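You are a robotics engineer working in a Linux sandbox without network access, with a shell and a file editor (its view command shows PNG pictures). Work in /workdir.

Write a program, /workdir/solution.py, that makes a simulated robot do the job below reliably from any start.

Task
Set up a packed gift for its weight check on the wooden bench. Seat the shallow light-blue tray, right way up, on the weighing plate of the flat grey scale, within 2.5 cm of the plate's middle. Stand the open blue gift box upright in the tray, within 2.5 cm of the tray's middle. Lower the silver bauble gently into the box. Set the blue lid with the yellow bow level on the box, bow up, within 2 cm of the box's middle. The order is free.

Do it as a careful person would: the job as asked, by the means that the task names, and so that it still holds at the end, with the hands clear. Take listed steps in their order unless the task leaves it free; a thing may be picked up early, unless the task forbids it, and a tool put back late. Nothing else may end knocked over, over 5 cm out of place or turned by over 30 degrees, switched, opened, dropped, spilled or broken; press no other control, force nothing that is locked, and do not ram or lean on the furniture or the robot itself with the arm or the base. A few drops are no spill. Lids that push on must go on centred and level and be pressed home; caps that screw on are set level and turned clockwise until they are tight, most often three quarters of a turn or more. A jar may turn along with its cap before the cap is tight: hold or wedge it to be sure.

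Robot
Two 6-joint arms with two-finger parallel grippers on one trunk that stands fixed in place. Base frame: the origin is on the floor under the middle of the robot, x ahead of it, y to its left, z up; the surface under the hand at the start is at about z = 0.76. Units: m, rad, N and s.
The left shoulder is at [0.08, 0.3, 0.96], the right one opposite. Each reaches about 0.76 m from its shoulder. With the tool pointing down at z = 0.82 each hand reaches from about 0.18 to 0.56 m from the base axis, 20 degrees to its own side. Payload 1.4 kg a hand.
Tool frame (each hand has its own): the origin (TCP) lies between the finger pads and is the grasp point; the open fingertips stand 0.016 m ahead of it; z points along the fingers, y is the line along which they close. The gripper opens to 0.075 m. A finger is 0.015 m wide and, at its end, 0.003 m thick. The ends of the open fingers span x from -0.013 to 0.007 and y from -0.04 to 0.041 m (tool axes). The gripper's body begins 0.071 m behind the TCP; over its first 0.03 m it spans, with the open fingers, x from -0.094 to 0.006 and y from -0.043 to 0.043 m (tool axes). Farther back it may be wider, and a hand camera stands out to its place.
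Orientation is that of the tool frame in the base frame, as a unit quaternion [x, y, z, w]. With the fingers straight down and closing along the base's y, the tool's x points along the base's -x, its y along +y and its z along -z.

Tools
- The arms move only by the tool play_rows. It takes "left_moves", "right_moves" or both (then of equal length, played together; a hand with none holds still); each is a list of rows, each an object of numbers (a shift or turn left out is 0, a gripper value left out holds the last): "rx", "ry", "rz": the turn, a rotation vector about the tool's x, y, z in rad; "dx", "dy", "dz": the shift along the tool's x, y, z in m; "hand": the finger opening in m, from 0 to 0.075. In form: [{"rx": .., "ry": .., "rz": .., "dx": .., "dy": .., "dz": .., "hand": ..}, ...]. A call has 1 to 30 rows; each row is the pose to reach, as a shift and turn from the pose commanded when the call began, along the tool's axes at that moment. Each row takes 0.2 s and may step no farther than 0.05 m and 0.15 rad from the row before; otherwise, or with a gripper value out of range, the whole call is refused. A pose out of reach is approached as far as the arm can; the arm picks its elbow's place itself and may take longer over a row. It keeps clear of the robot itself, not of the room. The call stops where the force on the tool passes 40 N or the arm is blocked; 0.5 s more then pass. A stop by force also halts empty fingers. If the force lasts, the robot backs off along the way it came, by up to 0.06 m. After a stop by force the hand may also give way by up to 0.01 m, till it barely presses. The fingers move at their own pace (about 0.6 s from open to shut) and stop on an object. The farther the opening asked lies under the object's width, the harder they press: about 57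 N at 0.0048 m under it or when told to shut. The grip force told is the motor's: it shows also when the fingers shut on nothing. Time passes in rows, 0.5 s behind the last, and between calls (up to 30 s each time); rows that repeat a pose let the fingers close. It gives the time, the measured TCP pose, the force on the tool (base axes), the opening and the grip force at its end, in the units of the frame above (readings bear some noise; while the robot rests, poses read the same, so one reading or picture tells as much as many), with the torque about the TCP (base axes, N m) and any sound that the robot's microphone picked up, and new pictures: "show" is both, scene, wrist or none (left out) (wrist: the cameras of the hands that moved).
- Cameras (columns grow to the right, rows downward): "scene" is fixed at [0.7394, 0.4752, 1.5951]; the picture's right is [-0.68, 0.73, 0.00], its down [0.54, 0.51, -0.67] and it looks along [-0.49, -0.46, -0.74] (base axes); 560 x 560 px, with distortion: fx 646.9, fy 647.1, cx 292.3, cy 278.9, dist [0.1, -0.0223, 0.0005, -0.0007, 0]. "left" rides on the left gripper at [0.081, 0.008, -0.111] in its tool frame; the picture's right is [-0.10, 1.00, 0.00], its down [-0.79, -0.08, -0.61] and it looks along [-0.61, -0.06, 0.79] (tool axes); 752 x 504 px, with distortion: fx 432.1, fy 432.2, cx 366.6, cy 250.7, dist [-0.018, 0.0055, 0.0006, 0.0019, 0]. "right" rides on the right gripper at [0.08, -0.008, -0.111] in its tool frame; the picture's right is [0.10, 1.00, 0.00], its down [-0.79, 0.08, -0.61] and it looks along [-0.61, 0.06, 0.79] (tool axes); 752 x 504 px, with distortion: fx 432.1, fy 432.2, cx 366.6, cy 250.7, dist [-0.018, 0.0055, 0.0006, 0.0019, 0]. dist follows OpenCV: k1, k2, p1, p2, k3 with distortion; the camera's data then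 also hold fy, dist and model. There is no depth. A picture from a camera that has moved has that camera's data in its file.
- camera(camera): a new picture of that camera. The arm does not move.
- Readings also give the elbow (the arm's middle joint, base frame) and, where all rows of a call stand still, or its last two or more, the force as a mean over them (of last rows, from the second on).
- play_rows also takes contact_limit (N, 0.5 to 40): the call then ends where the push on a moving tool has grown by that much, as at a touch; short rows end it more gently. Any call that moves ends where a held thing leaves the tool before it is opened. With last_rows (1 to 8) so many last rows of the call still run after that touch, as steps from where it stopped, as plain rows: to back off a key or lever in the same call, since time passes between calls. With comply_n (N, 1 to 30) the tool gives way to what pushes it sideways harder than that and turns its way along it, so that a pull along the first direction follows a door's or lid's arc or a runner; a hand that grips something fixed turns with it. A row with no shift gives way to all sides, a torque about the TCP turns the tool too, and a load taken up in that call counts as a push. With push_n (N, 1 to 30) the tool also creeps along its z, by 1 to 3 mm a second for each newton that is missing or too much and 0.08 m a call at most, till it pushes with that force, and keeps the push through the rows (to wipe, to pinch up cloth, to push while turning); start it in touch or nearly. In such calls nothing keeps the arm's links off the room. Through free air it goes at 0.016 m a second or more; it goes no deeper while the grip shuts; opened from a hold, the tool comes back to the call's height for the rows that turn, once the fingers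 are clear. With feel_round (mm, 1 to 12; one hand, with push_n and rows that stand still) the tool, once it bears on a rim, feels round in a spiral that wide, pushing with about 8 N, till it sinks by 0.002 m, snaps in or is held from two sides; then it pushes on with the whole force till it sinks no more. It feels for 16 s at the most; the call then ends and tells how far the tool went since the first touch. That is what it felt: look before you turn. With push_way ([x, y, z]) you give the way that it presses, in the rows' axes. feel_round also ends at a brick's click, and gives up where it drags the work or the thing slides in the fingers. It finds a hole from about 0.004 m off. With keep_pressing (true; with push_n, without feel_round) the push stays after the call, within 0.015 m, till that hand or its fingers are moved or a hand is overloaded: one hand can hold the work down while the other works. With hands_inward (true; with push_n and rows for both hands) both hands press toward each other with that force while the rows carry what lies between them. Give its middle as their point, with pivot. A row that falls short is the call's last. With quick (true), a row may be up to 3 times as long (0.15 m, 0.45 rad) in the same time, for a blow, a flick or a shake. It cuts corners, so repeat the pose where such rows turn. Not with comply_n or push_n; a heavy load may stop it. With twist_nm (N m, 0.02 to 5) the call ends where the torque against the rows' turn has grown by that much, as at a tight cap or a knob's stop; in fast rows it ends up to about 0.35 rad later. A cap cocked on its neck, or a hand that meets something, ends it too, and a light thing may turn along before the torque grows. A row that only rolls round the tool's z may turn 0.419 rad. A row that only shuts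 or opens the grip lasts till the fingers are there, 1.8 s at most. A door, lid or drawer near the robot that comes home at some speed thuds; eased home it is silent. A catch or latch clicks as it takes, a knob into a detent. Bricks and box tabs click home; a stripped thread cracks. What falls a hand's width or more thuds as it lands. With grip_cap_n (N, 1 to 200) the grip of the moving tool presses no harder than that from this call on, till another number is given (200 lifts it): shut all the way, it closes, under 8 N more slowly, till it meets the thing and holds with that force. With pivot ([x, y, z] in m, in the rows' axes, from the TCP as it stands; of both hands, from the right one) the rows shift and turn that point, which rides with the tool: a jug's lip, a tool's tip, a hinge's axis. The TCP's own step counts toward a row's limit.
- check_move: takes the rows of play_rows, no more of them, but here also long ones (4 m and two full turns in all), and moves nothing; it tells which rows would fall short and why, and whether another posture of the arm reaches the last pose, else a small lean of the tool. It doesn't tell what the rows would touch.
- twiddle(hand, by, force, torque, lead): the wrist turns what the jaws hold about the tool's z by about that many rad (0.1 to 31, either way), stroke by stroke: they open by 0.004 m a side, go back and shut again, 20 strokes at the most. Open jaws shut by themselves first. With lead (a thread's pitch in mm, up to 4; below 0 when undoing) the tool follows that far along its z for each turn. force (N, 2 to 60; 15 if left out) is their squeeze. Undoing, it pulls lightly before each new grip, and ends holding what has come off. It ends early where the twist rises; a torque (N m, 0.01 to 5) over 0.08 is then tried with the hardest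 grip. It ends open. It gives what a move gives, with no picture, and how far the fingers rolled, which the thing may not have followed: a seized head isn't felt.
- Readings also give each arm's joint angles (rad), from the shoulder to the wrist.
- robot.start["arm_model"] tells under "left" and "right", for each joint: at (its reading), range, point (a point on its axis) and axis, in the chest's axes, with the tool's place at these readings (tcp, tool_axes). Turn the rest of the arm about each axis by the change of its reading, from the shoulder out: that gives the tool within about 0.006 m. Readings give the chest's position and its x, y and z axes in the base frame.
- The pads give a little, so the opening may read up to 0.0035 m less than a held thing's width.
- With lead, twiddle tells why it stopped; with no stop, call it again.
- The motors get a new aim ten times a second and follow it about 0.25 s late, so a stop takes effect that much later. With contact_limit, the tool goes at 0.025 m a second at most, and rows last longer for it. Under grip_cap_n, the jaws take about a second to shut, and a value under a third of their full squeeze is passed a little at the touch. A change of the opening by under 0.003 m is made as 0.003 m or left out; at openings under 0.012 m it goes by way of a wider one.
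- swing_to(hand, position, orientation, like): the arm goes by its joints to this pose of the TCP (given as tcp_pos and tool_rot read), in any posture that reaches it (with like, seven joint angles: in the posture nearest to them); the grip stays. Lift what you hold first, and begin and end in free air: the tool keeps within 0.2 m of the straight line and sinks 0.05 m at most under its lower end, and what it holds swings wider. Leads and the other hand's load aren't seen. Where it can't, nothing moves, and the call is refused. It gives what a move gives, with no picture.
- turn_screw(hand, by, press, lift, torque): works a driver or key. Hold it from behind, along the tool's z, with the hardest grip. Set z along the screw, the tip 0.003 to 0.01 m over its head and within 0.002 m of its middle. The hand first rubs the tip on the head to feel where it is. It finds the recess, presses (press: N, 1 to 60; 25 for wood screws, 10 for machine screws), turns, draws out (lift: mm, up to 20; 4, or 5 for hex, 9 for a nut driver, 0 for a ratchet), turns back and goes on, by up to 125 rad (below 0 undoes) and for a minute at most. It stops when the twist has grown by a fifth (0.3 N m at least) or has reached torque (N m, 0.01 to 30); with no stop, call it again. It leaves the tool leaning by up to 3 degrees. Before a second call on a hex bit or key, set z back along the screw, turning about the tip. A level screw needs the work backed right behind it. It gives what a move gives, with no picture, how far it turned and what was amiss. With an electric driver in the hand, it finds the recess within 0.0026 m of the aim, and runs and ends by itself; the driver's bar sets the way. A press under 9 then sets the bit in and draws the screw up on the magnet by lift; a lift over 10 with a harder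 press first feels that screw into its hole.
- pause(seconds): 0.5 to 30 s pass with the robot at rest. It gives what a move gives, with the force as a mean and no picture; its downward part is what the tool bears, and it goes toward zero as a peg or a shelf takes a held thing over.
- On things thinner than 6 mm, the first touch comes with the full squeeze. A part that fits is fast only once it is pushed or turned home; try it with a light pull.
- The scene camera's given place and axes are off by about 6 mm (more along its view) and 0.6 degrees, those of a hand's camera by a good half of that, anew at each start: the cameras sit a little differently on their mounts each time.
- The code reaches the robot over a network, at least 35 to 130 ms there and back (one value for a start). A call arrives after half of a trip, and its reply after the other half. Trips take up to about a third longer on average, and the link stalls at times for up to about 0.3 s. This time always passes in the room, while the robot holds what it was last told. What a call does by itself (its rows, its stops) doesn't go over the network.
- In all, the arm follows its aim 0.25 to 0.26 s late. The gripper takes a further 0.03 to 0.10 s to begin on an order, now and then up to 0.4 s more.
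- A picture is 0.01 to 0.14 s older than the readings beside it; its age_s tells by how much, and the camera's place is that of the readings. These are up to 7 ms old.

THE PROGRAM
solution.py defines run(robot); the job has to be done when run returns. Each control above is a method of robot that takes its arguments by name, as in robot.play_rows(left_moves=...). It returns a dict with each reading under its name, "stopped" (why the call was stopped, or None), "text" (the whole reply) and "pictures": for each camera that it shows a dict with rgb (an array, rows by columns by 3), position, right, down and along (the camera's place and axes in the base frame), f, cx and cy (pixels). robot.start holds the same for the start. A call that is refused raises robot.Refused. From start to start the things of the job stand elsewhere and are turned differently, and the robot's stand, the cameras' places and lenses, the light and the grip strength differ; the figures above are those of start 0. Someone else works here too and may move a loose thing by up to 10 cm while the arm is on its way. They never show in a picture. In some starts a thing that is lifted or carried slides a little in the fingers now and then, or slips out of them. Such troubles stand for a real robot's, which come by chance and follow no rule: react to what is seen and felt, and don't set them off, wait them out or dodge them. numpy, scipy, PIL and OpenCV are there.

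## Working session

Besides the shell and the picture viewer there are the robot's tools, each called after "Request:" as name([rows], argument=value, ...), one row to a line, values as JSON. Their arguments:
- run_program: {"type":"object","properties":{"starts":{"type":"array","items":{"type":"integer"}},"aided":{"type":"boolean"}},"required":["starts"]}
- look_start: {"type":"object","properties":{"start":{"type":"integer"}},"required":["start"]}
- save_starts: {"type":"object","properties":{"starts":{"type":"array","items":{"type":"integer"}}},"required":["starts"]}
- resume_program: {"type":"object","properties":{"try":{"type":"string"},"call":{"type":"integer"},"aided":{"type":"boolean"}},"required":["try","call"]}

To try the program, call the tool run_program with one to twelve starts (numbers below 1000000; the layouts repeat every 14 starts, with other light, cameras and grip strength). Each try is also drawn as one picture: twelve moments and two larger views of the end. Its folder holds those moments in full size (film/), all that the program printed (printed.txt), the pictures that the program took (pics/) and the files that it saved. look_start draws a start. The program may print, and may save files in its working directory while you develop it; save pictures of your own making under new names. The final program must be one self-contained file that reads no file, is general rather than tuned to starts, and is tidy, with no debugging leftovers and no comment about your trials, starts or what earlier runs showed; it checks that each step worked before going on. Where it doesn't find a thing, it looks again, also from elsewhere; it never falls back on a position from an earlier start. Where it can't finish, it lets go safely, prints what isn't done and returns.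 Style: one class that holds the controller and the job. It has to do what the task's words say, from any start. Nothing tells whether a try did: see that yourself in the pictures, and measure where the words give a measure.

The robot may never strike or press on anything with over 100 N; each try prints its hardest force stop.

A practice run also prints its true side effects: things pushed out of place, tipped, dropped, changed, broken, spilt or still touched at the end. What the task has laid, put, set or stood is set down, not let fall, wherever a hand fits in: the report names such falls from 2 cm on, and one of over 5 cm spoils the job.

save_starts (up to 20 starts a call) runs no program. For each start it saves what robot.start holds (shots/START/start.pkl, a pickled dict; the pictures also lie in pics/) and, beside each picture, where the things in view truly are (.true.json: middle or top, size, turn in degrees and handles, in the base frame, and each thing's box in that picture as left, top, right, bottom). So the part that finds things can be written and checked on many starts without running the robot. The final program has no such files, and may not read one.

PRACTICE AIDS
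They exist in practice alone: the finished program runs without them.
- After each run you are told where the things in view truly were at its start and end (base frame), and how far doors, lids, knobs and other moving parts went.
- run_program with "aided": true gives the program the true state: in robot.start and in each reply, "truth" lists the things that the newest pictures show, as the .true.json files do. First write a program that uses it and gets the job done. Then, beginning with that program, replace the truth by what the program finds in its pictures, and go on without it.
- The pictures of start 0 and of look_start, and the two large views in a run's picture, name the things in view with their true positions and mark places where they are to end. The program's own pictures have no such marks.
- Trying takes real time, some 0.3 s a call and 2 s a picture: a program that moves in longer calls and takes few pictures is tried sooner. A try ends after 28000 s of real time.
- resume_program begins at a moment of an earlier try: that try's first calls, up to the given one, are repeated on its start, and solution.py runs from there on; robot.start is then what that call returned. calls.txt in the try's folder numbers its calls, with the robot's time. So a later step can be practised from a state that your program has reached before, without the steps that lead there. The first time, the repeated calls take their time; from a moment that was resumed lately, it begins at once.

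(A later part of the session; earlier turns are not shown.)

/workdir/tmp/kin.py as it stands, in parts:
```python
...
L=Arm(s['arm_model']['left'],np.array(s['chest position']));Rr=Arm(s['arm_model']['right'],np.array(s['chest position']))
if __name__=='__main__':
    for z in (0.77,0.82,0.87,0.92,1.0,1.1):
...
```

Request:
run_program(starts=[7], aided=true)

```text
start 7: the program ran to its end; ended at 27 s after 15 calls; force stops 0; side effects: none; picture: runs/002_start7/film.png
truly, at the start (base frame, m): weighing tray middle [0.363, 0.233, 0.766], turned -90.0 degrees; parcel scale pan top [0.608, 0.03, 0.778], turned -90.0 degrees; gift box middle [0.537, -0.223, 0.808], turned -7.0 degrees; weighing tray floor top [0.363, 0.233, 0.762], turned -90.0 degrees; round bauble middle [0.696, 0.167, 0.797], turned 9.0 degrees; gift box top [0.537, -0.223, 0.764], turned -7.0 degrees; box lid middle [0.351, 0.03, 0.786], turned -21.0 degrees; stock card middle [0.575, -0.4, 0.76], turned -87.0 degrees; tall glitter penguin middle [0.632, 0.401, 0.942], turned -98.0 degrees; ink pad middle [0.7, -0.33, 0.768], turned -90.0 degrees; parcel scale tare button middle [0.504, -0.025, 0.779], slid to -0.0 (shut 0.0, open 0.002); parcel scale middle [0.59, 0.03, 0.769], turned -90.0 degrees
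truly, at the end (base frame, m): weighing tray middle [0.363, 0.233, 0.766], turned -90.0 degrees; parcel scale pan top [0.608, 0.03, 0.778], turned -90.0 degrees; gift box middle [0.537, -0.223, 0.808], turned -7.0 degrees; weighing tray floor top [0.363, 0.233, 0.762], turned -90.0 degrees; round bauble middle [0.696, 0.167, 0.797], turned 9.0 degrees; gift box top [0.537, -0.223, 0.764], turned -7.0 degrees; box lid middle [0.351, 0.03, 0.786], turned -21.0 degrees; parcel scale tare button middle [0.504, -0.025, 0.779], slid to -0.0 (shut 0.0, open 0.002); tall glitter penguin middle [0.632, 0.401, 0.942], turned -98.0 degrees; parcel scale middle [0.59, 0.03, 0.769], turned -90.0 degrees; top right bench drawer middle [0.52, 0.17, 0.629], slid to 0.0 (shut 0.0, open 0.42); small glitter penguin middle [0.391, 0.68, 0.886], turned -90.0 degrees
truly, parts that move: parcel scale tare button slides from 0 (shut) to 2 (open) mm: -0 at the start, -0 to -0 on the way, -0 at the end; top right bench drawer slides from 0 (shut) to 420 (open) mm: 0 at the start, 0 to 0 on the way, 0 at the end; printer switch turns from 9 (shut) to -9 (open) degrees: 9 at the start, 9 to 9 on the way, 9 at the end; print key slides from 0 (shut) to 2 (open) mm: -0 at the start, -0 to -0 on the way, -0 at the end; turntable switch turns from 9 (shut) to -9 (open) degrees: 9 at the start, 9 to 9 on the way, 9 at the end
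4], 'yaw': -7.0}, {'name': 'box lid', 'centre': [0.351, 0.03, 0.786], 'size': [0.139, 0.139, 0.052], 'yaw': -21.0, 'tilt': 0, 'foot_top_z': [0.76, 0.812]}, {'name': 'stock card', 'centre': [0.575, -0.4, 0.76], 'size': [0.127, 0.076, 0.001], 'yaw': -87.0, 'tilt': 0, 'foot_top_z': [0.76, 0.761]}, {'name': 'ink pad', 'centre': [0.7, -0.33, 0.768], 'size': [0.11, 0.144, 0.016], 'yaw': -90.0, 'tilt': 0, 'foot_top_z': [0.76, 0.776]}, {'name': 'parcel scale tare button', 'centre': [0.504, -0.025, 0.779], 'handles': [[0.504, -0.025, 0.781]], 'moves': 'slides', 'axis': [0.0, 0.0, -1.0], 'now': -0.0, 'shut_open': [0.0, 0.002]}, {'name': 'tall glitter penguin', 'centre': [0.632, 0.401, 0.942], 'size': [0.242, 0.149, 0.364], 'yaw': -98.0, 'tilt': 0, 'foot_top_z': [0.76, 1.124]}, {'name': 'parcel scale', 'centre': [0.59, 0.03, 0.769], 'size': [0.17, 0.22, 0.018], 'yaw': -90.0, 'tilt': 0, 'foot_top_z': [0.76, 0.778]}, {'name': 'top right bench drawer', 'centre': [0.52, 0.17, 0.629], 'handles': [[0.258, 0.17, 0.662]], 'moves': 'slides', 'axis': [-1.0, 0.0, 0.0], 'now': 0.0, 'shut_open': [0.0, 0.42]}], 'pictures': ''}
tray left t 6.8 cmd [0.3  0.23 0.92] err mm [0.3 1.5 2.8] deg [ 0.11 -0.36 -0.01] F [-3.7, 1.6, -0.2] gap 0.075 0.0 None
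lid left t 8.8 cmd [0.3  0.08 0.93] err mm [-2.4  1.   0.2] deg [-0.22  0.06  0.34] F [-4.2, 3.7, -1.9] gap 0.075 0.1 None
scale left t 10.7 cmd [0.45 0.1  0.93] err mm [-0.9 -0.8  6.2] deg [-0.65 -1.05  0.3 ] F [-0.1, 0.4, 2.2] gap 0.075 0.0 None
scale2 left t 12.5 cmd [0.55 0.1  0.93] err mm [-0.5  0.  -5.2] deg [0.08 0.59 0.09] F [8.1, -4.0, 1.2] gap 0.075 0.0 None
bauble left t 14.5 cmd [0.65 0.17 0.9 ] err mm [-0.1 -1.1  3.6] deg [-0.23 -0.33 -0.02] F [3.5, -0.9, 1.1] gap 0.075 0.0 None
back left t 17.4 cmd [0.35 0.25 0.98] err mm [ 2.9 -0.2 -1.7] deg [ 0.4  -0.33 -0.65] F [4.5, -1.3, 0.7] gap 0.075 0.1 None
box right t 19.0 cmd [ 0.44 -0.23  0.94] err mm [-1.4 -1.6  2.9] deg [-0.11 -0.34  0.  ] F [-6.1, -0.9, -2.0] gap 0.075 0.0 None
lid right t 21.4 cmd [ 0.3  -0.05  0.94] err mm [-1.5 -0.9 -3.4] deg [-0.39  0.34 -0.44] F [1.6, 0.0, -0.4] gap 0.075 0.0 None
lid right t 22.8 cmd [ 0.3  -0.    0.87] err mm [-1.9 -3.1  2.8] deg [ 0.11  0.04 -0.08] F [-3.3, -4.5, -0.1] gap 0.075 0.1 None
lid right t 24.8 cmd [ 0.28 -0.05  0.87] err mm [-0.5 -0.1 -1.1] deg [-0.4   0.22 -0.12] F [2.4, 4.0, -0.5] gap 0.075 0.2 None
shut right t 26.9 cmd [ 0.28 -0.05  0.87] err mm [-0.9  0.4 -1.3] deg [-0.26  0.25  0.2 ] F [0.6, 1.5, 0.5] gap 0.0 43.1 None
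```

```bash
cd /workdir; ls runs/002_start7 runs/002_start7/pics | head -70; head -c 3000 runs/002_start7/printed.txt | cut -c1-400; cat runs/002_start7/calls.txt | cut -c1-200 | head -5
```

```text
runs/002_start7:
calls.txt
film
film.png
log.pkl
pics
printed.txt
solution.py

runs/002_start7/pics:
000_left.json
000_left.png
000_right.json
000_right.png
000_scene.json
000_scene.png
003_right.json
003_right.png
003_scene.json
003_scene.png
004_left.json
004_left.png
004_scene.json
004_scene.png
005_left.json
005_left.png
006_left.json
006_left.png
007_left.json
007_left.png
009_left.json
009_left.png
010_left.json
010_left.png
010_scene.json
010_scene.png
011_left.json
011_left.png
012_right.json
012_right.png
013_right.json
013_right.png
015_right.json
015_right.png
016_right.json
016_right.png
017_right.json
017_right.png
017_scene.json
017_scene.png
/workdir/runs/002_start7 ['.link', 'solution.py', 'printed.txt', 'pics']
['Refused', 'start']
zero left t 1.1 cmd [0.3942 0.3004 0.8908] err mm [0.  0.1 0. ] deg [0.   0.   0.11] F [-0.6, 0.0, -0.5] gap 0.075 0.1 None
time_s: 1.1
left_tcp_pos: [0.3942, 0.3005, 0.8908]
left_tool_rot: [0.0, 1.0, -0.004, -0.006]
left_force: [-0.6, 0.0, -0.5]
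left_mean force: [0.07, 0.19, -0.32]
left_wrist_torque: [-0.01, -0.02, -0.01]
left_finger_gap: 0.075
left_grip_force: 0.1
left_joint angles: [-0.005, 0.463, 0.0, 1.613, 1.079, 1.562, -0.005]
left_elbow: [0.198, 0.3009, 1.196]
right_tcp_pos: [0.3992, -0.3034, 0.885]
right_tool_rot: [0.001, 1.0, -0.003, 0.005]
right_force: [-0.3, -0.2, -0.3]
right_mean force: [-0.06, -0.08, -0.27]
right_wrist_torque: [0.02, 0.0, -0.02]
right_finger_gap: 0.075
right_grip_force: 0.1
right_joint angles: [-0.007, 0.466, 0.0, 1.628, 1.038, 1.576, -0.005]
right_elbow: [0.1988, -0.3011, 1.1962]
left joints allow a turn about the tool's z of: [2.094, -2.094]
chest position: [0.0002, -0.0001, 0.96]
chest axes: [[1.0, 0.0, 0.0], [0.0, 1.0, 0.0], [0.0, 0.0, 1.0]]
zero right t 2.1 cmd [ 0.3991 -0.3031  0.885 ] err mm [ 0.1 -0.3  0. ] deg [-0.   -0.11  0.  ] F [0.5, 0.1, 0.9] gap 0.075 0.0 None
up right t 3.6 cmd [ 0.4  -0.3   0.98] err mm [-0.7 -1.2 -5.1] deg [0.11 0.57 0.11] F [2.3, -1.8, -1.0] gap 0.075 0.0 None
up left t 5.4 cmd [0.3  0.25 0.98] err mm [ 2.7  0.9 -0.9] deg [-0.12 -0.12 -0.23] F [4.4, 1.1, 0.6] gap 0.075 0.0 None
time_s: 5.4
left_tcp_pos: [0.3027, 0.2509, 0.9791]
left_tool_rot: [0.003, 1.0, -0.005, -0.005]
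left_force: [4.4, 1.1, 0.6]
left_wrist_torque: [-0.02, -0.04, -0.05]
left_finger_gap: 0.075
left_grip_force: 0.0
left_joint angles: [0.164, 0.08, 0.0, 1.749, 1.323, 1.56, 0.159]
left_elbow: [0.1002, 0.2931, 1.2228]
right_tcp_pos: [0.3993, -0.3012, 0.9749]
right_tool_rot: [0.0, 1.0, -0.002, -0.001]
right_force: [1.0, -0.7, -0.8]
right_wrist_torque: [-0.03, -0.02, 0.04]
right_finger_gap: 0.075
right_grip_force: 0.0
right_joint angles: [0.0, 0.44, 0.0, 1.307, 1.396, 1.576, 0.0]
right_elbow: [0.192, -0.2998, 1.199]
left joints allow a turn about the tool's z of: [2.269, -1.92]
chest position: [0.0002, -0.0001, 0.96]
chest axes: [[1.0, 0.0, 0.0], [0.0, 1.0, 0.0], [0.0, 0.0, 1.0]]
{'stopped': None, 'text': '', 'time_s': 5.4, 'left_tcp_pos': [0.3027, 0.2509, 0.9791], 'left_tool_rot': [0.003, 1.0, -0.005, -0.005], 'left_force': [4.4, 1.1, 0.6], 'left_wrist_torque': [-0.02, -0.04, -0.05], 'left_finger_gap': 0.075, 'left_grip_force': 0.0, 'left_joint angles': [0.164, 0.08, 0.0, 1.749, 1.323, 1.56, 0.159], 'left_elbow': [0.1002, 0.2931, 1.2228], 'right_tcp_pos': [0.3993, -0.3012
1 1.1 s play_rows
2 2.1 s play_rows
3 3.6 s play_rows
4 5.4 s play_rows
5 6.8 s play_rows
```

```bash
cd /workdir; cat > tmp/mos.py <<'E'
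import sys,cv2,numpy as np
def mosaic(files,out,cols=3,w=560):
    ims=[]
    for f in files:
        im=cv2.imread(f) if isinstance(f,str) else f
        h=int(w*504/752)
        sc=min(w/im.shape[1],h/im.shape[0])
        im=cv2.resize(im,None,fx=sc,fy=sc,interpolation=cv2.INTER_AREA)
        c=np.zeros((h,w,3),np.uint8);c[:im.shape[0],:im.shape[1]]=im[:h,:w]
        if isinstance(f,str):cv2.putText(c,f.split('/')[-1][:-4],(5,18),0,0.55,(0,0,255),2)
        ims.append(c)
    while len(ims)%cols:ims.append(ims[0]*0)
    cv2.imwrite(out,np.vstack([np.hstack(ims[i:i+cols]) for i in range(0,len(ims),cols)]))
if __name__=='__main__':
    mosaic(sys.argv[3:],'/workdir/tmp/a.png',int(sys.argv[1]),int(sys.argv[2]))
E
cd runs/002_start7/pics; python3 /workdir/tmp/mos.py 3 600 003_right.png 004_left.png 005_left.png 006_left.png 007_left.png 009_left.png 010_left.png 011_left.png 012_right.png 013_right.png 015_right.png 017_right.png
```

```text
(no output)
```

View /workdir/tmp/a.png

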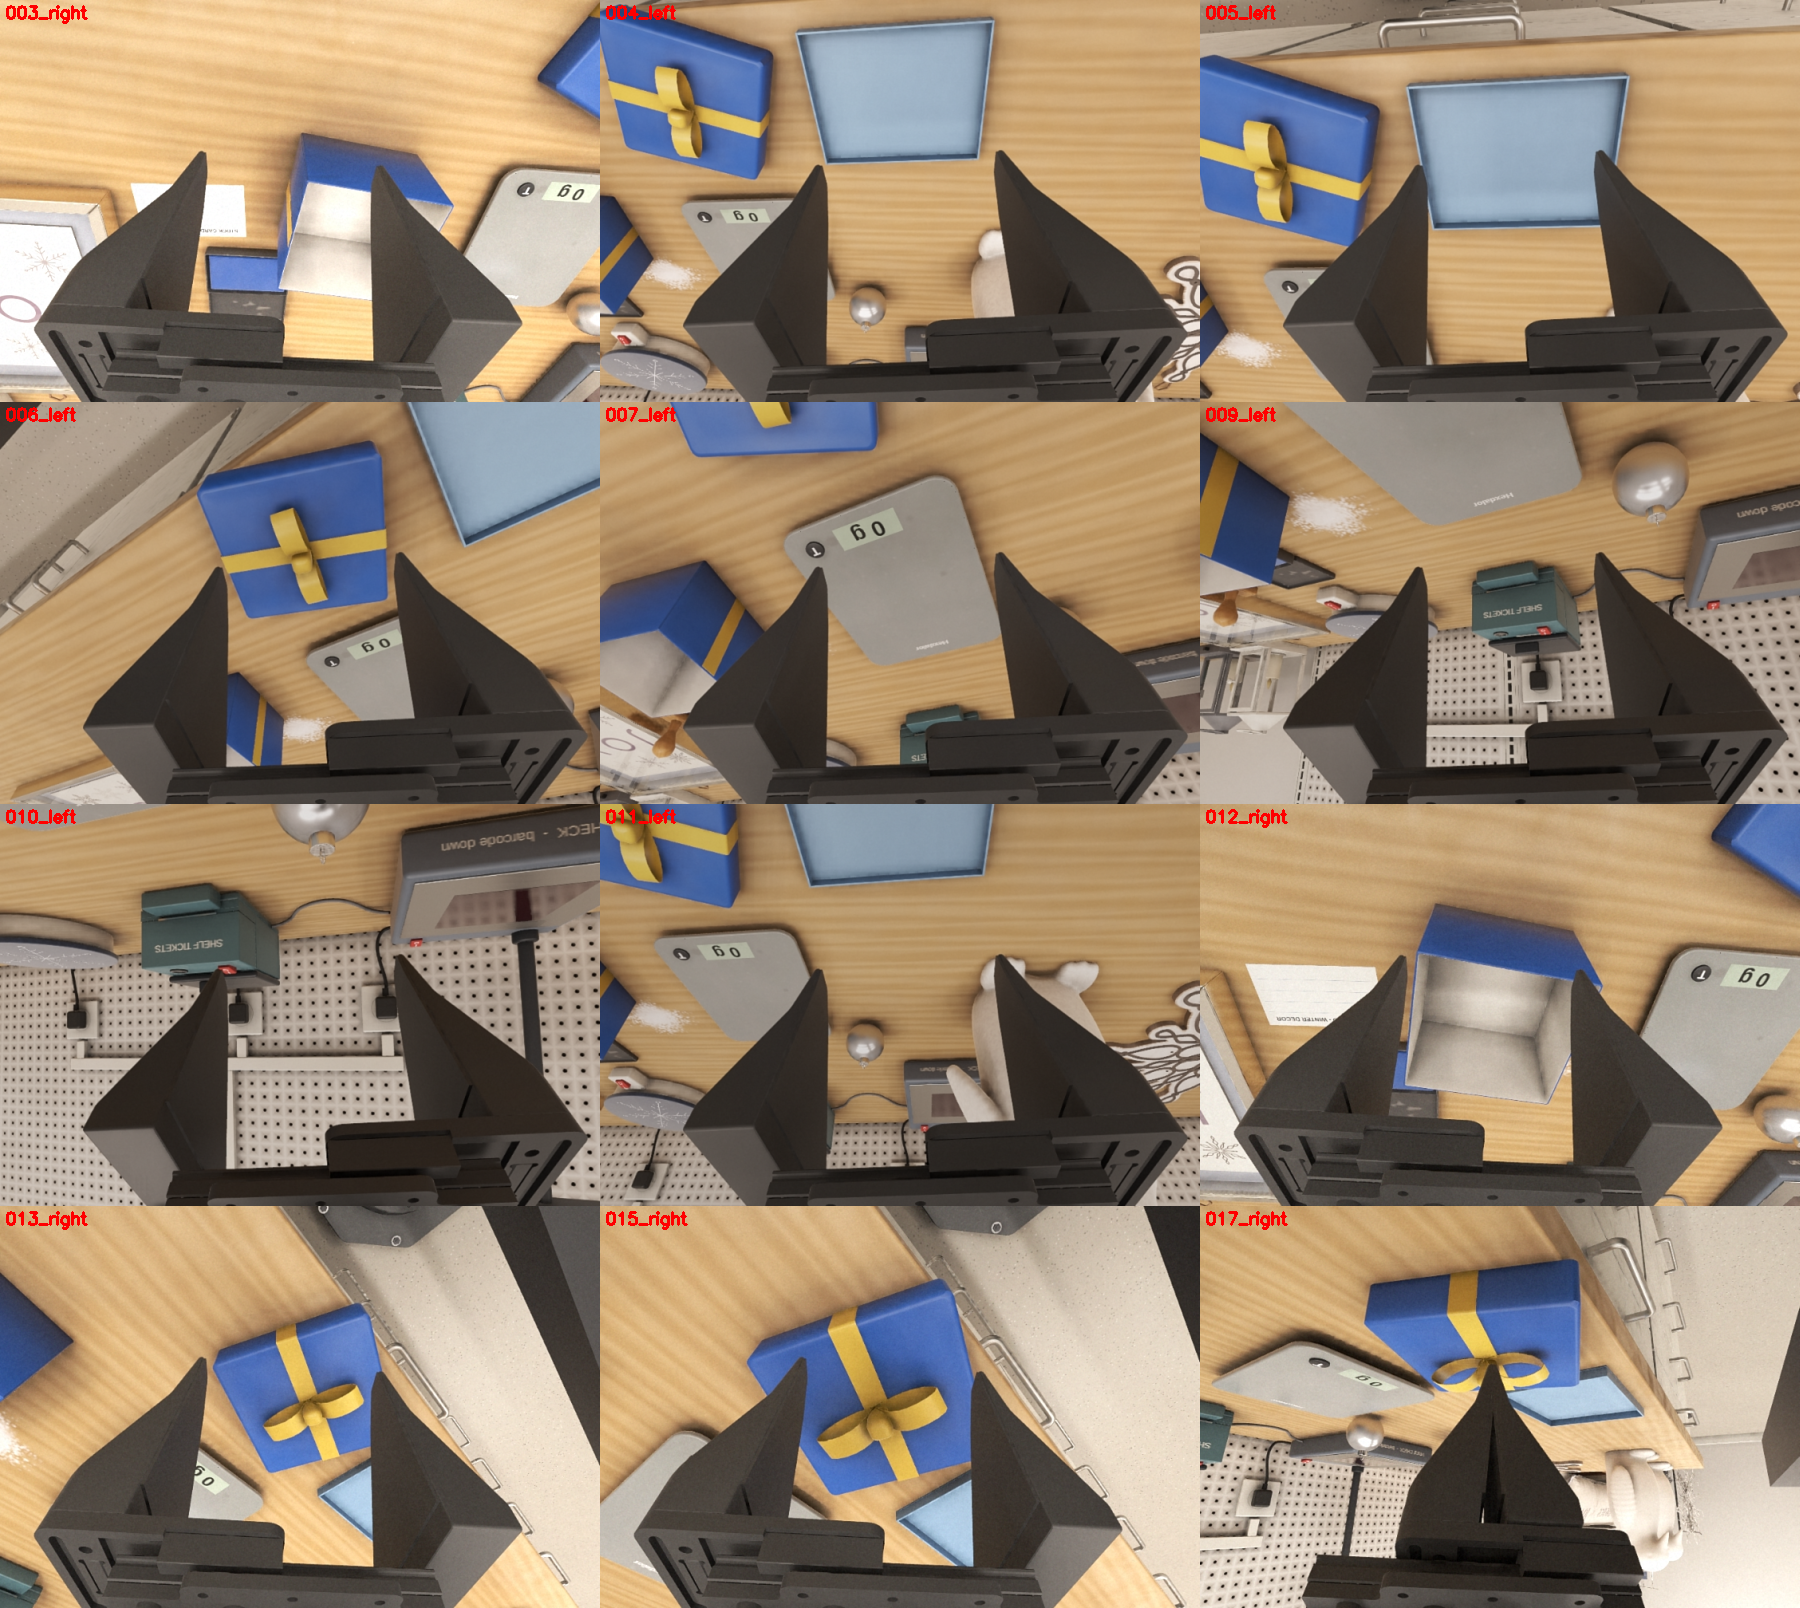

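```bash
cd /workdir; cat > tmp/ov.py <<'E'
import sys,pickle,numpy as np,cv2
sys.path.insert(0,'/workdir/tmp')
from mos import mosaic
from scipy.spatial.transform import Rotation as Ro
def proj(p,X):
    R=np.array([p['right'],p['down'],p['along']]);c=(X-p['position'])@R.T
    return cv2.projectPoints(c,np.zeros(3),np.zeros(3),np.array([[p['f'],0,p['cx']],[0,p['fy'],p['cy']],[0,0,1]]),np.array(p['dist'],float))[0][:,0],c[:,2]
def draw(p,truth):
    im=p['rgb'][:,:,::-1].copy()
    for t in truth:
        if t['name'] in('weighing tray','gift box','box lid','parcel scale','round bauble') and 'centre' in t:
            s=np.array(t['size'])/2;R=Ro.from_euler('z',t['yaw'],degrees=True).as_matrix()
            c=np.array([[a,b,d] for a in(-1,1) for b in(-1,1) for d in(-1,1)])*s
            if t['name']=='box lid':c[c[:,2]>0,2]=0.002
            X=c@R.T+t['centre'];u,z=proj(p,X)
            for i in range(8):
                for j in range(i):
                    if bin(i^j).count('1')==1 and min(z[i],z[j])>0.03 and abs(u[[i,j]]).max()<3000:cv2.line(im,tuple((u[i]*16).astype(int)),tuple((u[j]*16).astype(int)),(0,0,255),1,cv2.LINE_AA,4)
    return im
if __name__=='__main__':
    log=pickle.load(open(sys.argv[1],'rb'))
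    ims=[draw(p,o['truth']) for tag,o in log for c,p in o.get('pictures',{}).items()]
    mosaic([ims[i] for i in map(int,sys.argv[2:])],'/workdir/tmp/a.png',3,600)
E
python3 tmp/ov.py runs/002_start7/log.pkl 0 4 6 7 8 9 14 15 16
```

```text
(no output)
```

View /workdir/tmp/a.png

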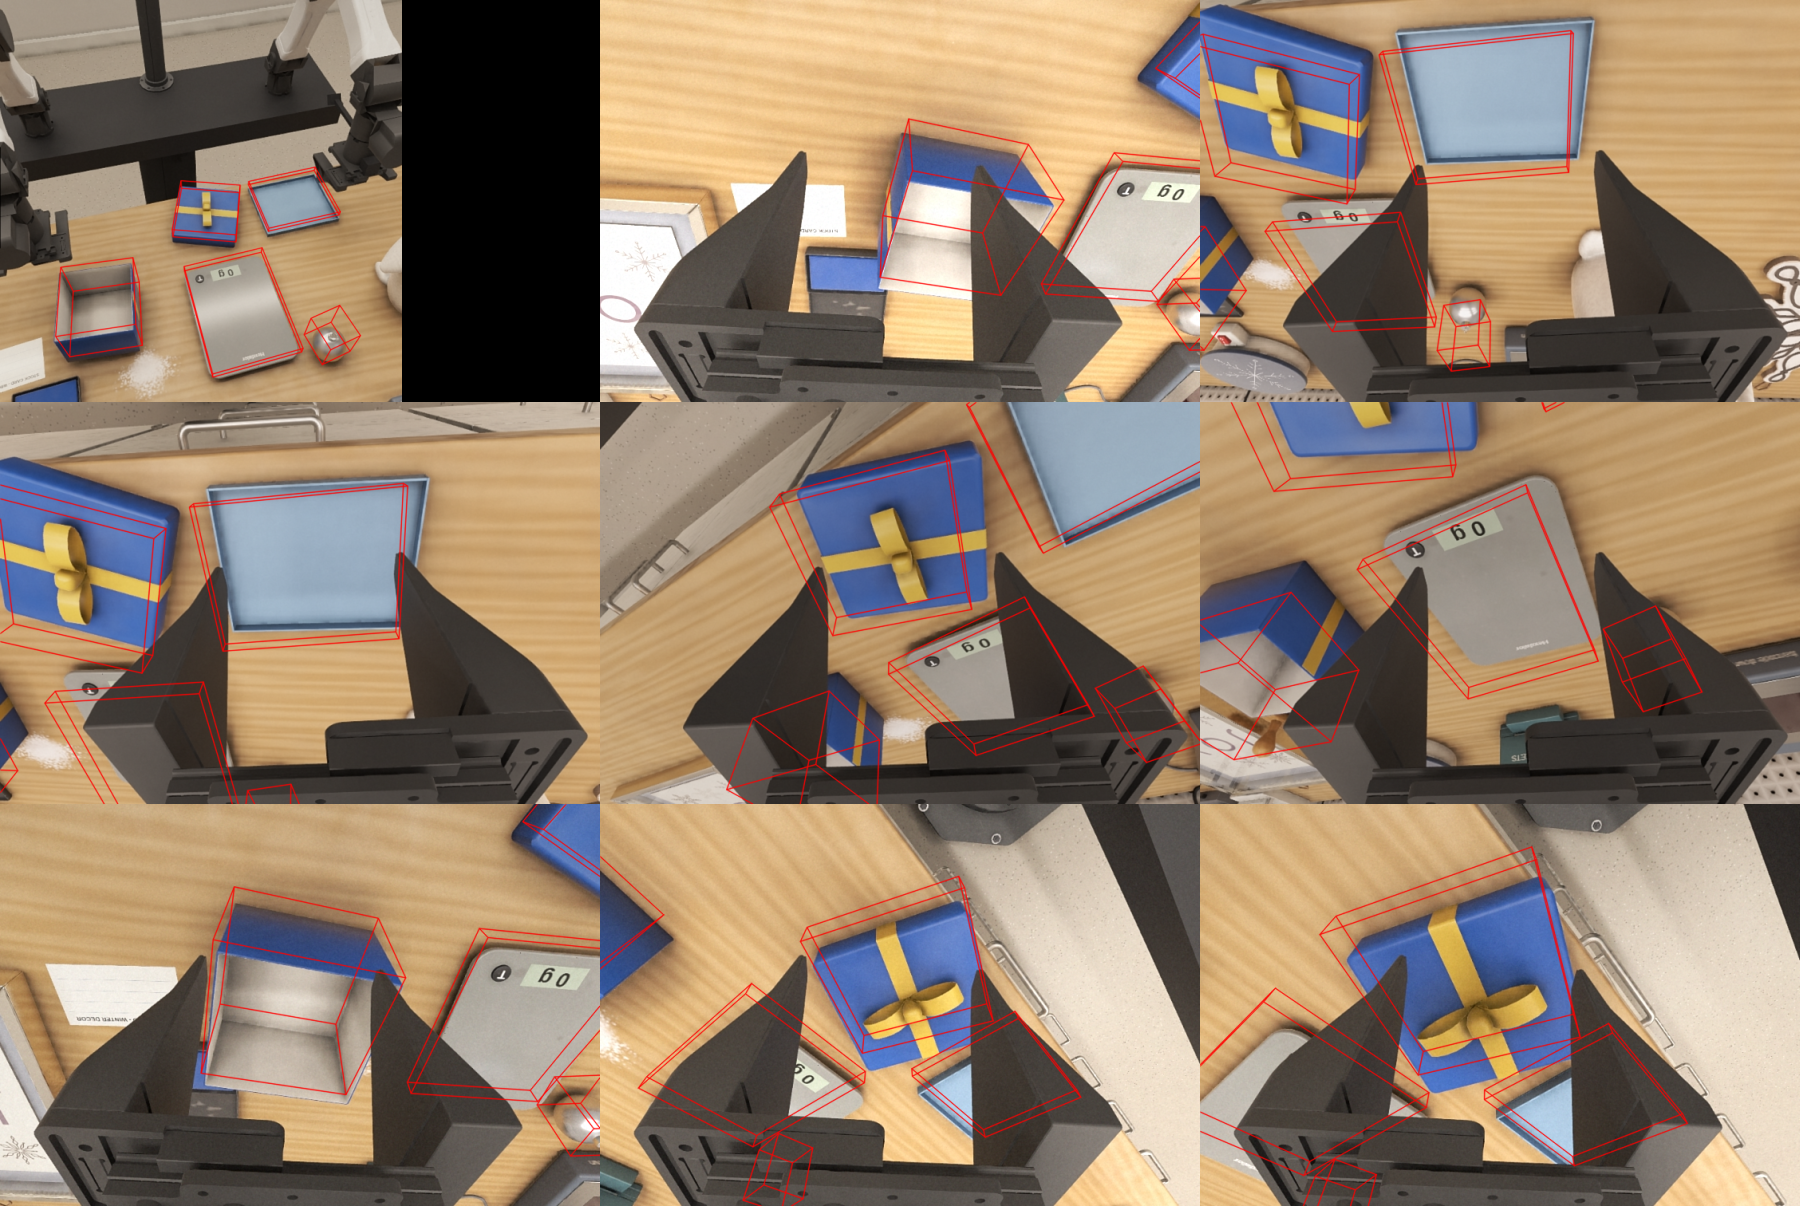

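```bash
cd /workdir/runs/002_start7/pics; python3 -c "
import cv2,numpy as np
def crop(f,x,y,w):
    im=cv2.imread(f+'.png')
    return cv2.resize(im[y:y+w,x:x+w],(560,560),interpolation=cv2.INTER_CUBIC)
a=[crop('012_right',250,110,280),crop('017_right',200,30,300),crop('009_left',490,30,140)]
b=[crop('005_left',250,70,140),crop('007_left',220,80,290),crop('015_right',240,170,210)]
cv2.imwrite('/workdir/tmp/a.png',np.vstack([np.hstack(a),np.hstack(b)]))
"
```

```text
(no output)
```

View /workdir/tmp/a.png

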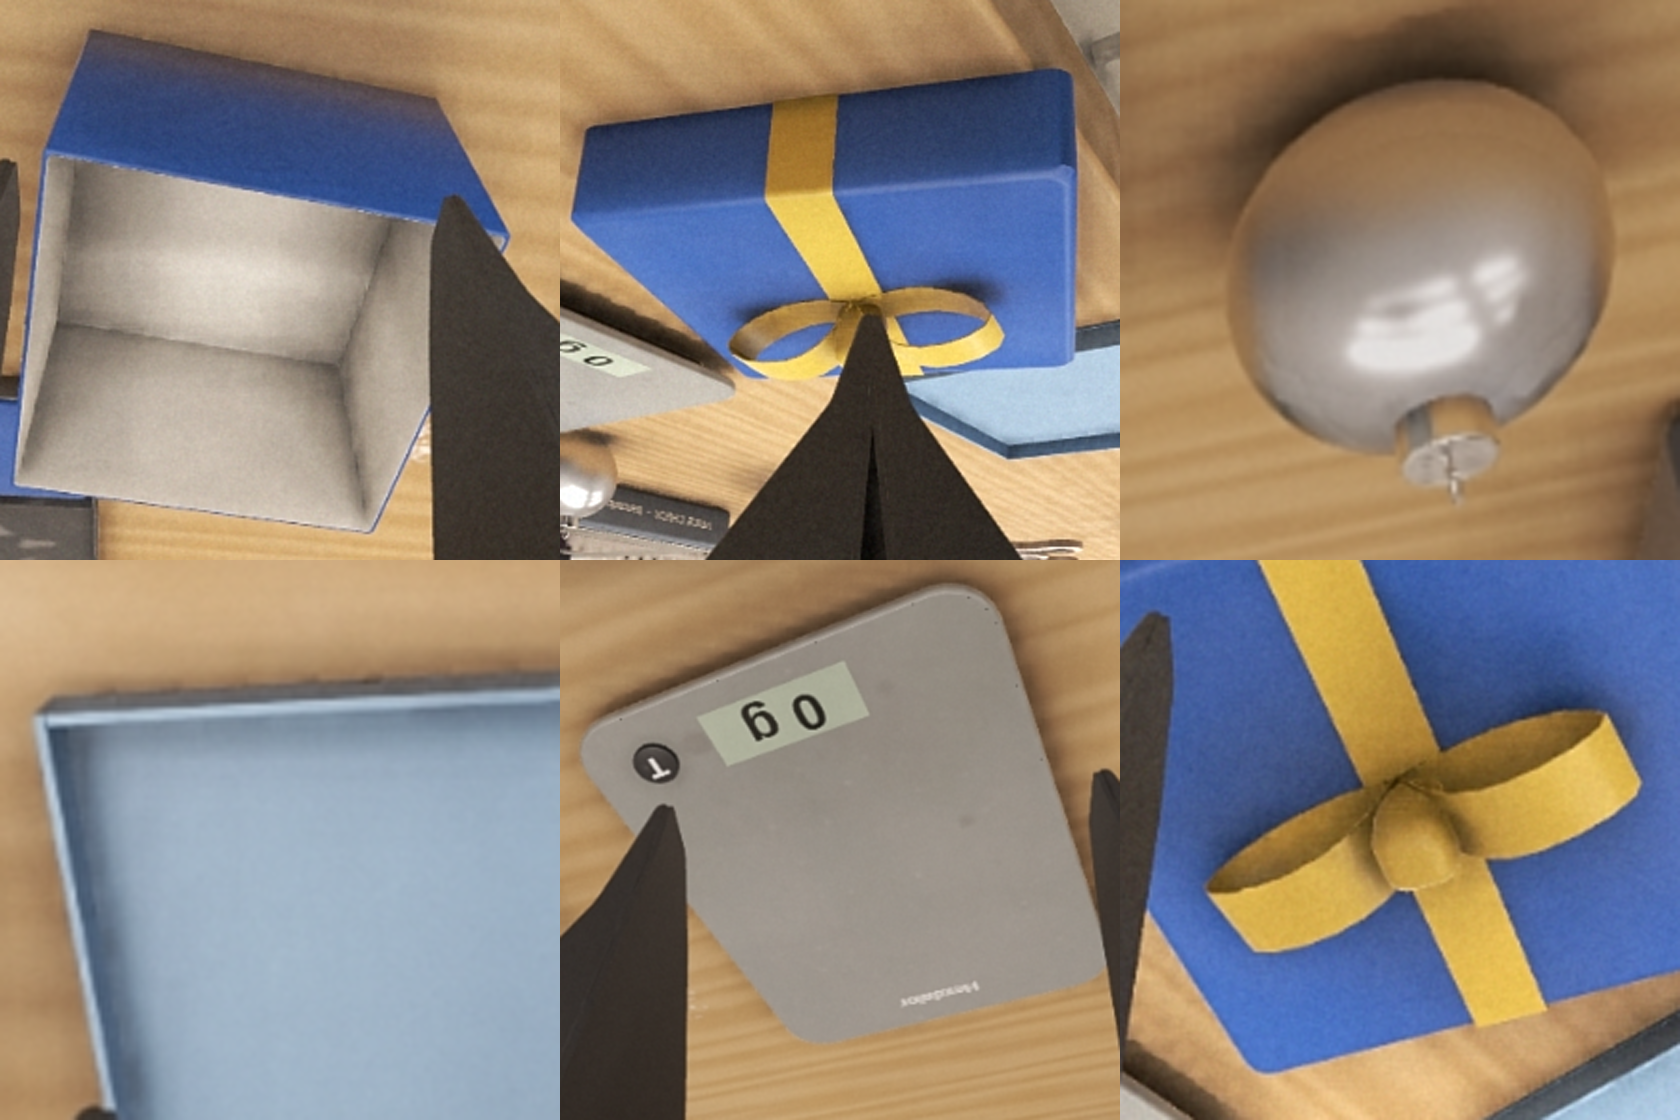

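Request:
save_starts(starts=[20,21,22,23,24,25,26,27,28,29,30,31,32,33,34,35,36,37,38,39])

```text
shots/20: start.pkl, pics/000_scene.true.json, pics/000_right.true.json, pics/000_left.true.json
shots/21: start.pkl, pics/000_scene.true.json, pics/000_right.true.json, pics/000_left.true.json
shots/22: start.pkl, pics/000_scene.true.json, pics/000_right.true.json, pics/000_left.true.json
shots/23: start.pkl, pics/000_scene.true.json, pics/000_right.true.json, pics/000_left.true.json
shots/24: start.pkl, pics/000_scene.true.json, pics/000_right.true.json, pics/000_left.true.json
shots/25: start.pkl, pics/000_scene.true.json, pics/000_right.true.json, pics/000_left.true.json
shots/26: start.pkl, pics/000_scene.true.json, pics/000_right.true.json, pics/000_left.true.json
shots/27: start.pkl, pics/000_scene.true.json, pics/000_right.true.json, pics/000_left.true.json
shots/28: start.pkl, pics/000_scene.true.json, pics/000_right.true.json, pics/000_left.true.json
shots/29: start.pkl, pics/000_scene.true.json, pics/000_right.true.json, pics/000_left.true.json
shots/30: start.pkl, pics/000_scene.true.json, pics/000_right.true.json, pics/000_left.true.json
shots/31: start.pkl, pics/000_scene.true.json, pics/000_right.true.json, pics/000_left.true.json
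shots/32: start.pkl, pics/000_scene.true.json, pics/000_right.true.json, pics/000_left.true.json
shots/33: start.pkl, pics/000_scene.true.json, pics/000_right.true.json, pics/000_left.true.json
shots/34: start.pkl, pics/000_scene.true.json, pics/000_right.true.json, pics/000_left.true.json
shots/35: start.pkl, pics/000_scene.true.json, pics/000_right.true.json, pics/000_left.true.json
shots/36: start.pkl, pics/000_scene.true.json, pics/000_right.true.json, pics/000_left.true.json
shots/37: start.pkl, pics/000_scene.true.json, pics/000_right.true.json, pics/000_left.true.json
shots/38: start.pkl, pics/000_scene.true.json, pics/000_right.true.json, pics/000_left.true.json
shots/39: start.pkl, pics/000_scene.true.json, pics/000_right.true.json, pics/000_left.true.json
```

Request:
save_starts(starts=[40,41,42,43,44,45,46,47,48,49,50,51,52,53,54,55,56,57,58,59])

```text
shots/40: start.pkl, pics/000_scene.true.json, pics/000_right.true.json, pics/000_left.true.json
shots/41: start.pkl, pics/000_scene.true.json, pics/000_right.true.json, pics/000_left.true.json
shots/42: start.pkl, pics/000_scene.true.json, pics/000_right.true.json, pics/000_left.true.json
shots/43: start.pkl, pics/000_scene.true.json, pics/000_right.true.json, pics/000_left.true.json
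shots/44: start.pkl, pics/000_scene.true.json, pics/000_right.true.json, pics/000_left.true.json
shots/45: start.pkl, pics/000_scene.true.json, pics/000_right.true.json, pics/000_left.true.json
shots/46: start.pkl, pics/000_scene.true.json, pics/000_right.true.json, pics/000_left.true.json
shots/47: start.pkl, pics/000_scene.true.json, pics/000_right.true.json, pics/000_left.true.json
shots/48: start.pkl, pics/000_scene.true.json, pics/000_right.true.json, pics/000_left.true.json
shots/49: start.pkl, pics/000_scene.true.json, pics/000_right.true.json, pics/000_left.true.json
shots/50: start.pkl, pics/000_scene.true.json, pics/000_right.true.json, pics/000_left.true.json
shots/51: start.pkl, pics/000_scene.true.json, pics/000_right.true.json, pics/000_left.true.json
shots/52: start.pkl, pics/000_scene.true.json, pics/000_right.true.json, pics/000_left.true.json
shots/53: start.pkl, pics/000_scene.true.json, pics/000_right.true.json, pics/000_left.true.json
shots/54: start.pkl, pics/000_scene.true.json, pics/000_right.true.json, pics/000_left.true.json
shots/55: start.pkl, pics/000_scene.true.json, pics/000_right.true.json, pics/000_left.true.json
shots/56: start.pkl, pics/000_scene.true.json, pics/000_right.true.json, pics/000_left.true.json
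shots/57: start.pkl, pics/000_scene.true.json, pics/000_right.true.json, pics/000_left.true.json
shots/58: start.pkl, pics/000_scene.true.json, pics/000_right.true.json, pics/000_left.true.json
shots/59: start.pkl, pics/000_scene.true.json, pics/000_right.true.json, pics/000_left.true.json
```

```bash
cd /workdir; cat > tmp/col.py <<'E'
import sys,pickle,json,numpy as np,cv2
sys.path.insert(0,'/workdir/tmp')
from ov import proj
from mos import mosaic
from scipy.spatial.transform import Rotation as Ro
np.set_printoptions(precision=2,suppress=True,linewidth=200)
S={}
ims=[];W=[]
for i in range(60):
    s=pickle.load(open(f'shots/{i}/start.pkl','rb'))
    for c in ('scene','left','right'):
        p=s['pictures'][c]
        im=cv2.GaussianBlur(p['rgb'].astype(np.float32),(0,0),1.5)+2
        L=np.log(im);a=L[...,0]-L[...,1];b=L[...,2]-L[...,1]
        m=(a-b>0.3)&(a>0.02)&(a<0.45)&(b>-0.75)&(im[...,1]>60)
        w=np.median(im[m],0);W.append((i,c,m.mean(),w[1],np.log(w[0]/w[1]),np.log(w[2]/w[1])))
        if c!='scene':continue
        N=np.log(im/w)
        T={t['name']:t for t in json.load(open(f'shots/{i}/pics/000_scene.true.json'))['things'] if 'centre' in t}
        for n,pt in (('weighing tray',[0,0,0]),('box lid',[0.04,0.04,0]),('parcel scale',[0,0,0.009]),('round bauble',[0,0,-0.007]),('gift box',[0,0,0.045]),('tall glitter penguin',[0,0,0])):
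            if n not in T:continue
            t=T[n];X=Ro.from_euler('z',t['yaw'],degrees=True).apply(pt)+t['centre'];u=proj(p,X[None])[0][0].astype(int)
            if (u>=0).all() and (u<560).all():
                v=N[u[1],u[0]];S.setdefault(n,[]).append([v[1],v[0]-v[1],v[2]-v[1]])
        g=np.array([185,150,105.])/w
for n,v in S.items():
    print(n,len(v));print(np.percentile(v,[5,25,50,75,95],axis=0).T)
for c in ('scene','left','right'):
    print(c);print(np.percentile([w[2:] for w in W if w[1]==c],[0,5,50,95,100],axis=0).T)
ex=sorted(W,key=lambda w:w[4]-w[5]);ex2=sorted(W,key=lambda w:w[3])
sel=ex[:3]+ex[-3:]+ex2[:3]+ex2[-3:]
print([(w[0],w[1]) for w in sel])
mosaic([f'shots/{w[0]}/pics/000_{w[1]}.png' for w in sel],'tmp/a.png',4,420)
E
python3 tmp/col.py
```

```text
weighing tray 60
[[ 0.06  0.11  0.13  0.17  0.26]
 [-0.37 -0.34 -0.32 -0.3  -0.28]
 [ 0.32  0.37  0.4   0.42  0.44]]
box lid 60
[[-0.41 -0.34 -0.29 -0.23 -0.05]
 [-0.51 -0.48 -0.46 -0.43 -0.2 ]
 [ 0.28  0.66  0.72  0.76  0.79]]
parcel scale 60
[[-0.04 -0.02  0.02  0.19  0.3 ]
 [-0.19 -0.18 -0.17 -0.16 -0.15]
 [ 0.22  0.26  0.27  0.28  0.3 ]]
round bauble 60
[[-0.21 -0.07 -0.    0.12  0.4 ]
 [-0.17 -0.16 -0.14 -0.13 -0.08]
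 [ 0.21  0.24  0.27  0.29  0.32]]
gift box 60
[[-0.88 -0.61 -0.46 -0.23  0.1 ]
 [-0.15 -0.14 -0.12 -0.11 -0.1 ]
 [ 0.2   0.22  0.24  0.25  0.28]]
tall glitter penguin 31
[[-0.06  0.05  0.18  0.23  0.32]
 [-0.17 -0.14 -0.13 -0.11 -0.1 ]
 [ 0.19  0.22  0.24  0.25  0.3 ]]
scene
[[  0.     0.2    0.32   0.38   0.45]
 [108.97 139.76 162.62 198.89 205.72]
 [  0.07   0.12   0.17   0.22   0.25]
 [ -0.37  -0.34  -0.27  -0.21  -0.19]]
left
[[  0.34   0.38   0.51   0.56   0.59]
 [145.   148.56 170.52 198.9  218.66]
 [  0.09   0.13   0.17   0.22   0.26]
 [ -0.42  -0.38  -0.3   -0.25  -0.22]]
right
[[  0.28   0.3    0.47   0.6    0.63]
 [133.96 140.57 170.01 200.79 216.21]
 [  0.12   0.13   0.17   0.22   0.24]
 [ -0.38  -0.36  -0.29  -0.22  -0.21]]
[(13, 'scene'), (37, 'scene'), (25, 'left'), (30, 'left'), (48, 'left'), (17, 'left'), (25, 'scene'), (28, 'right'), (52, 'scene'), (53, 'right'), (21, 'right'), (21, 'left')]
```

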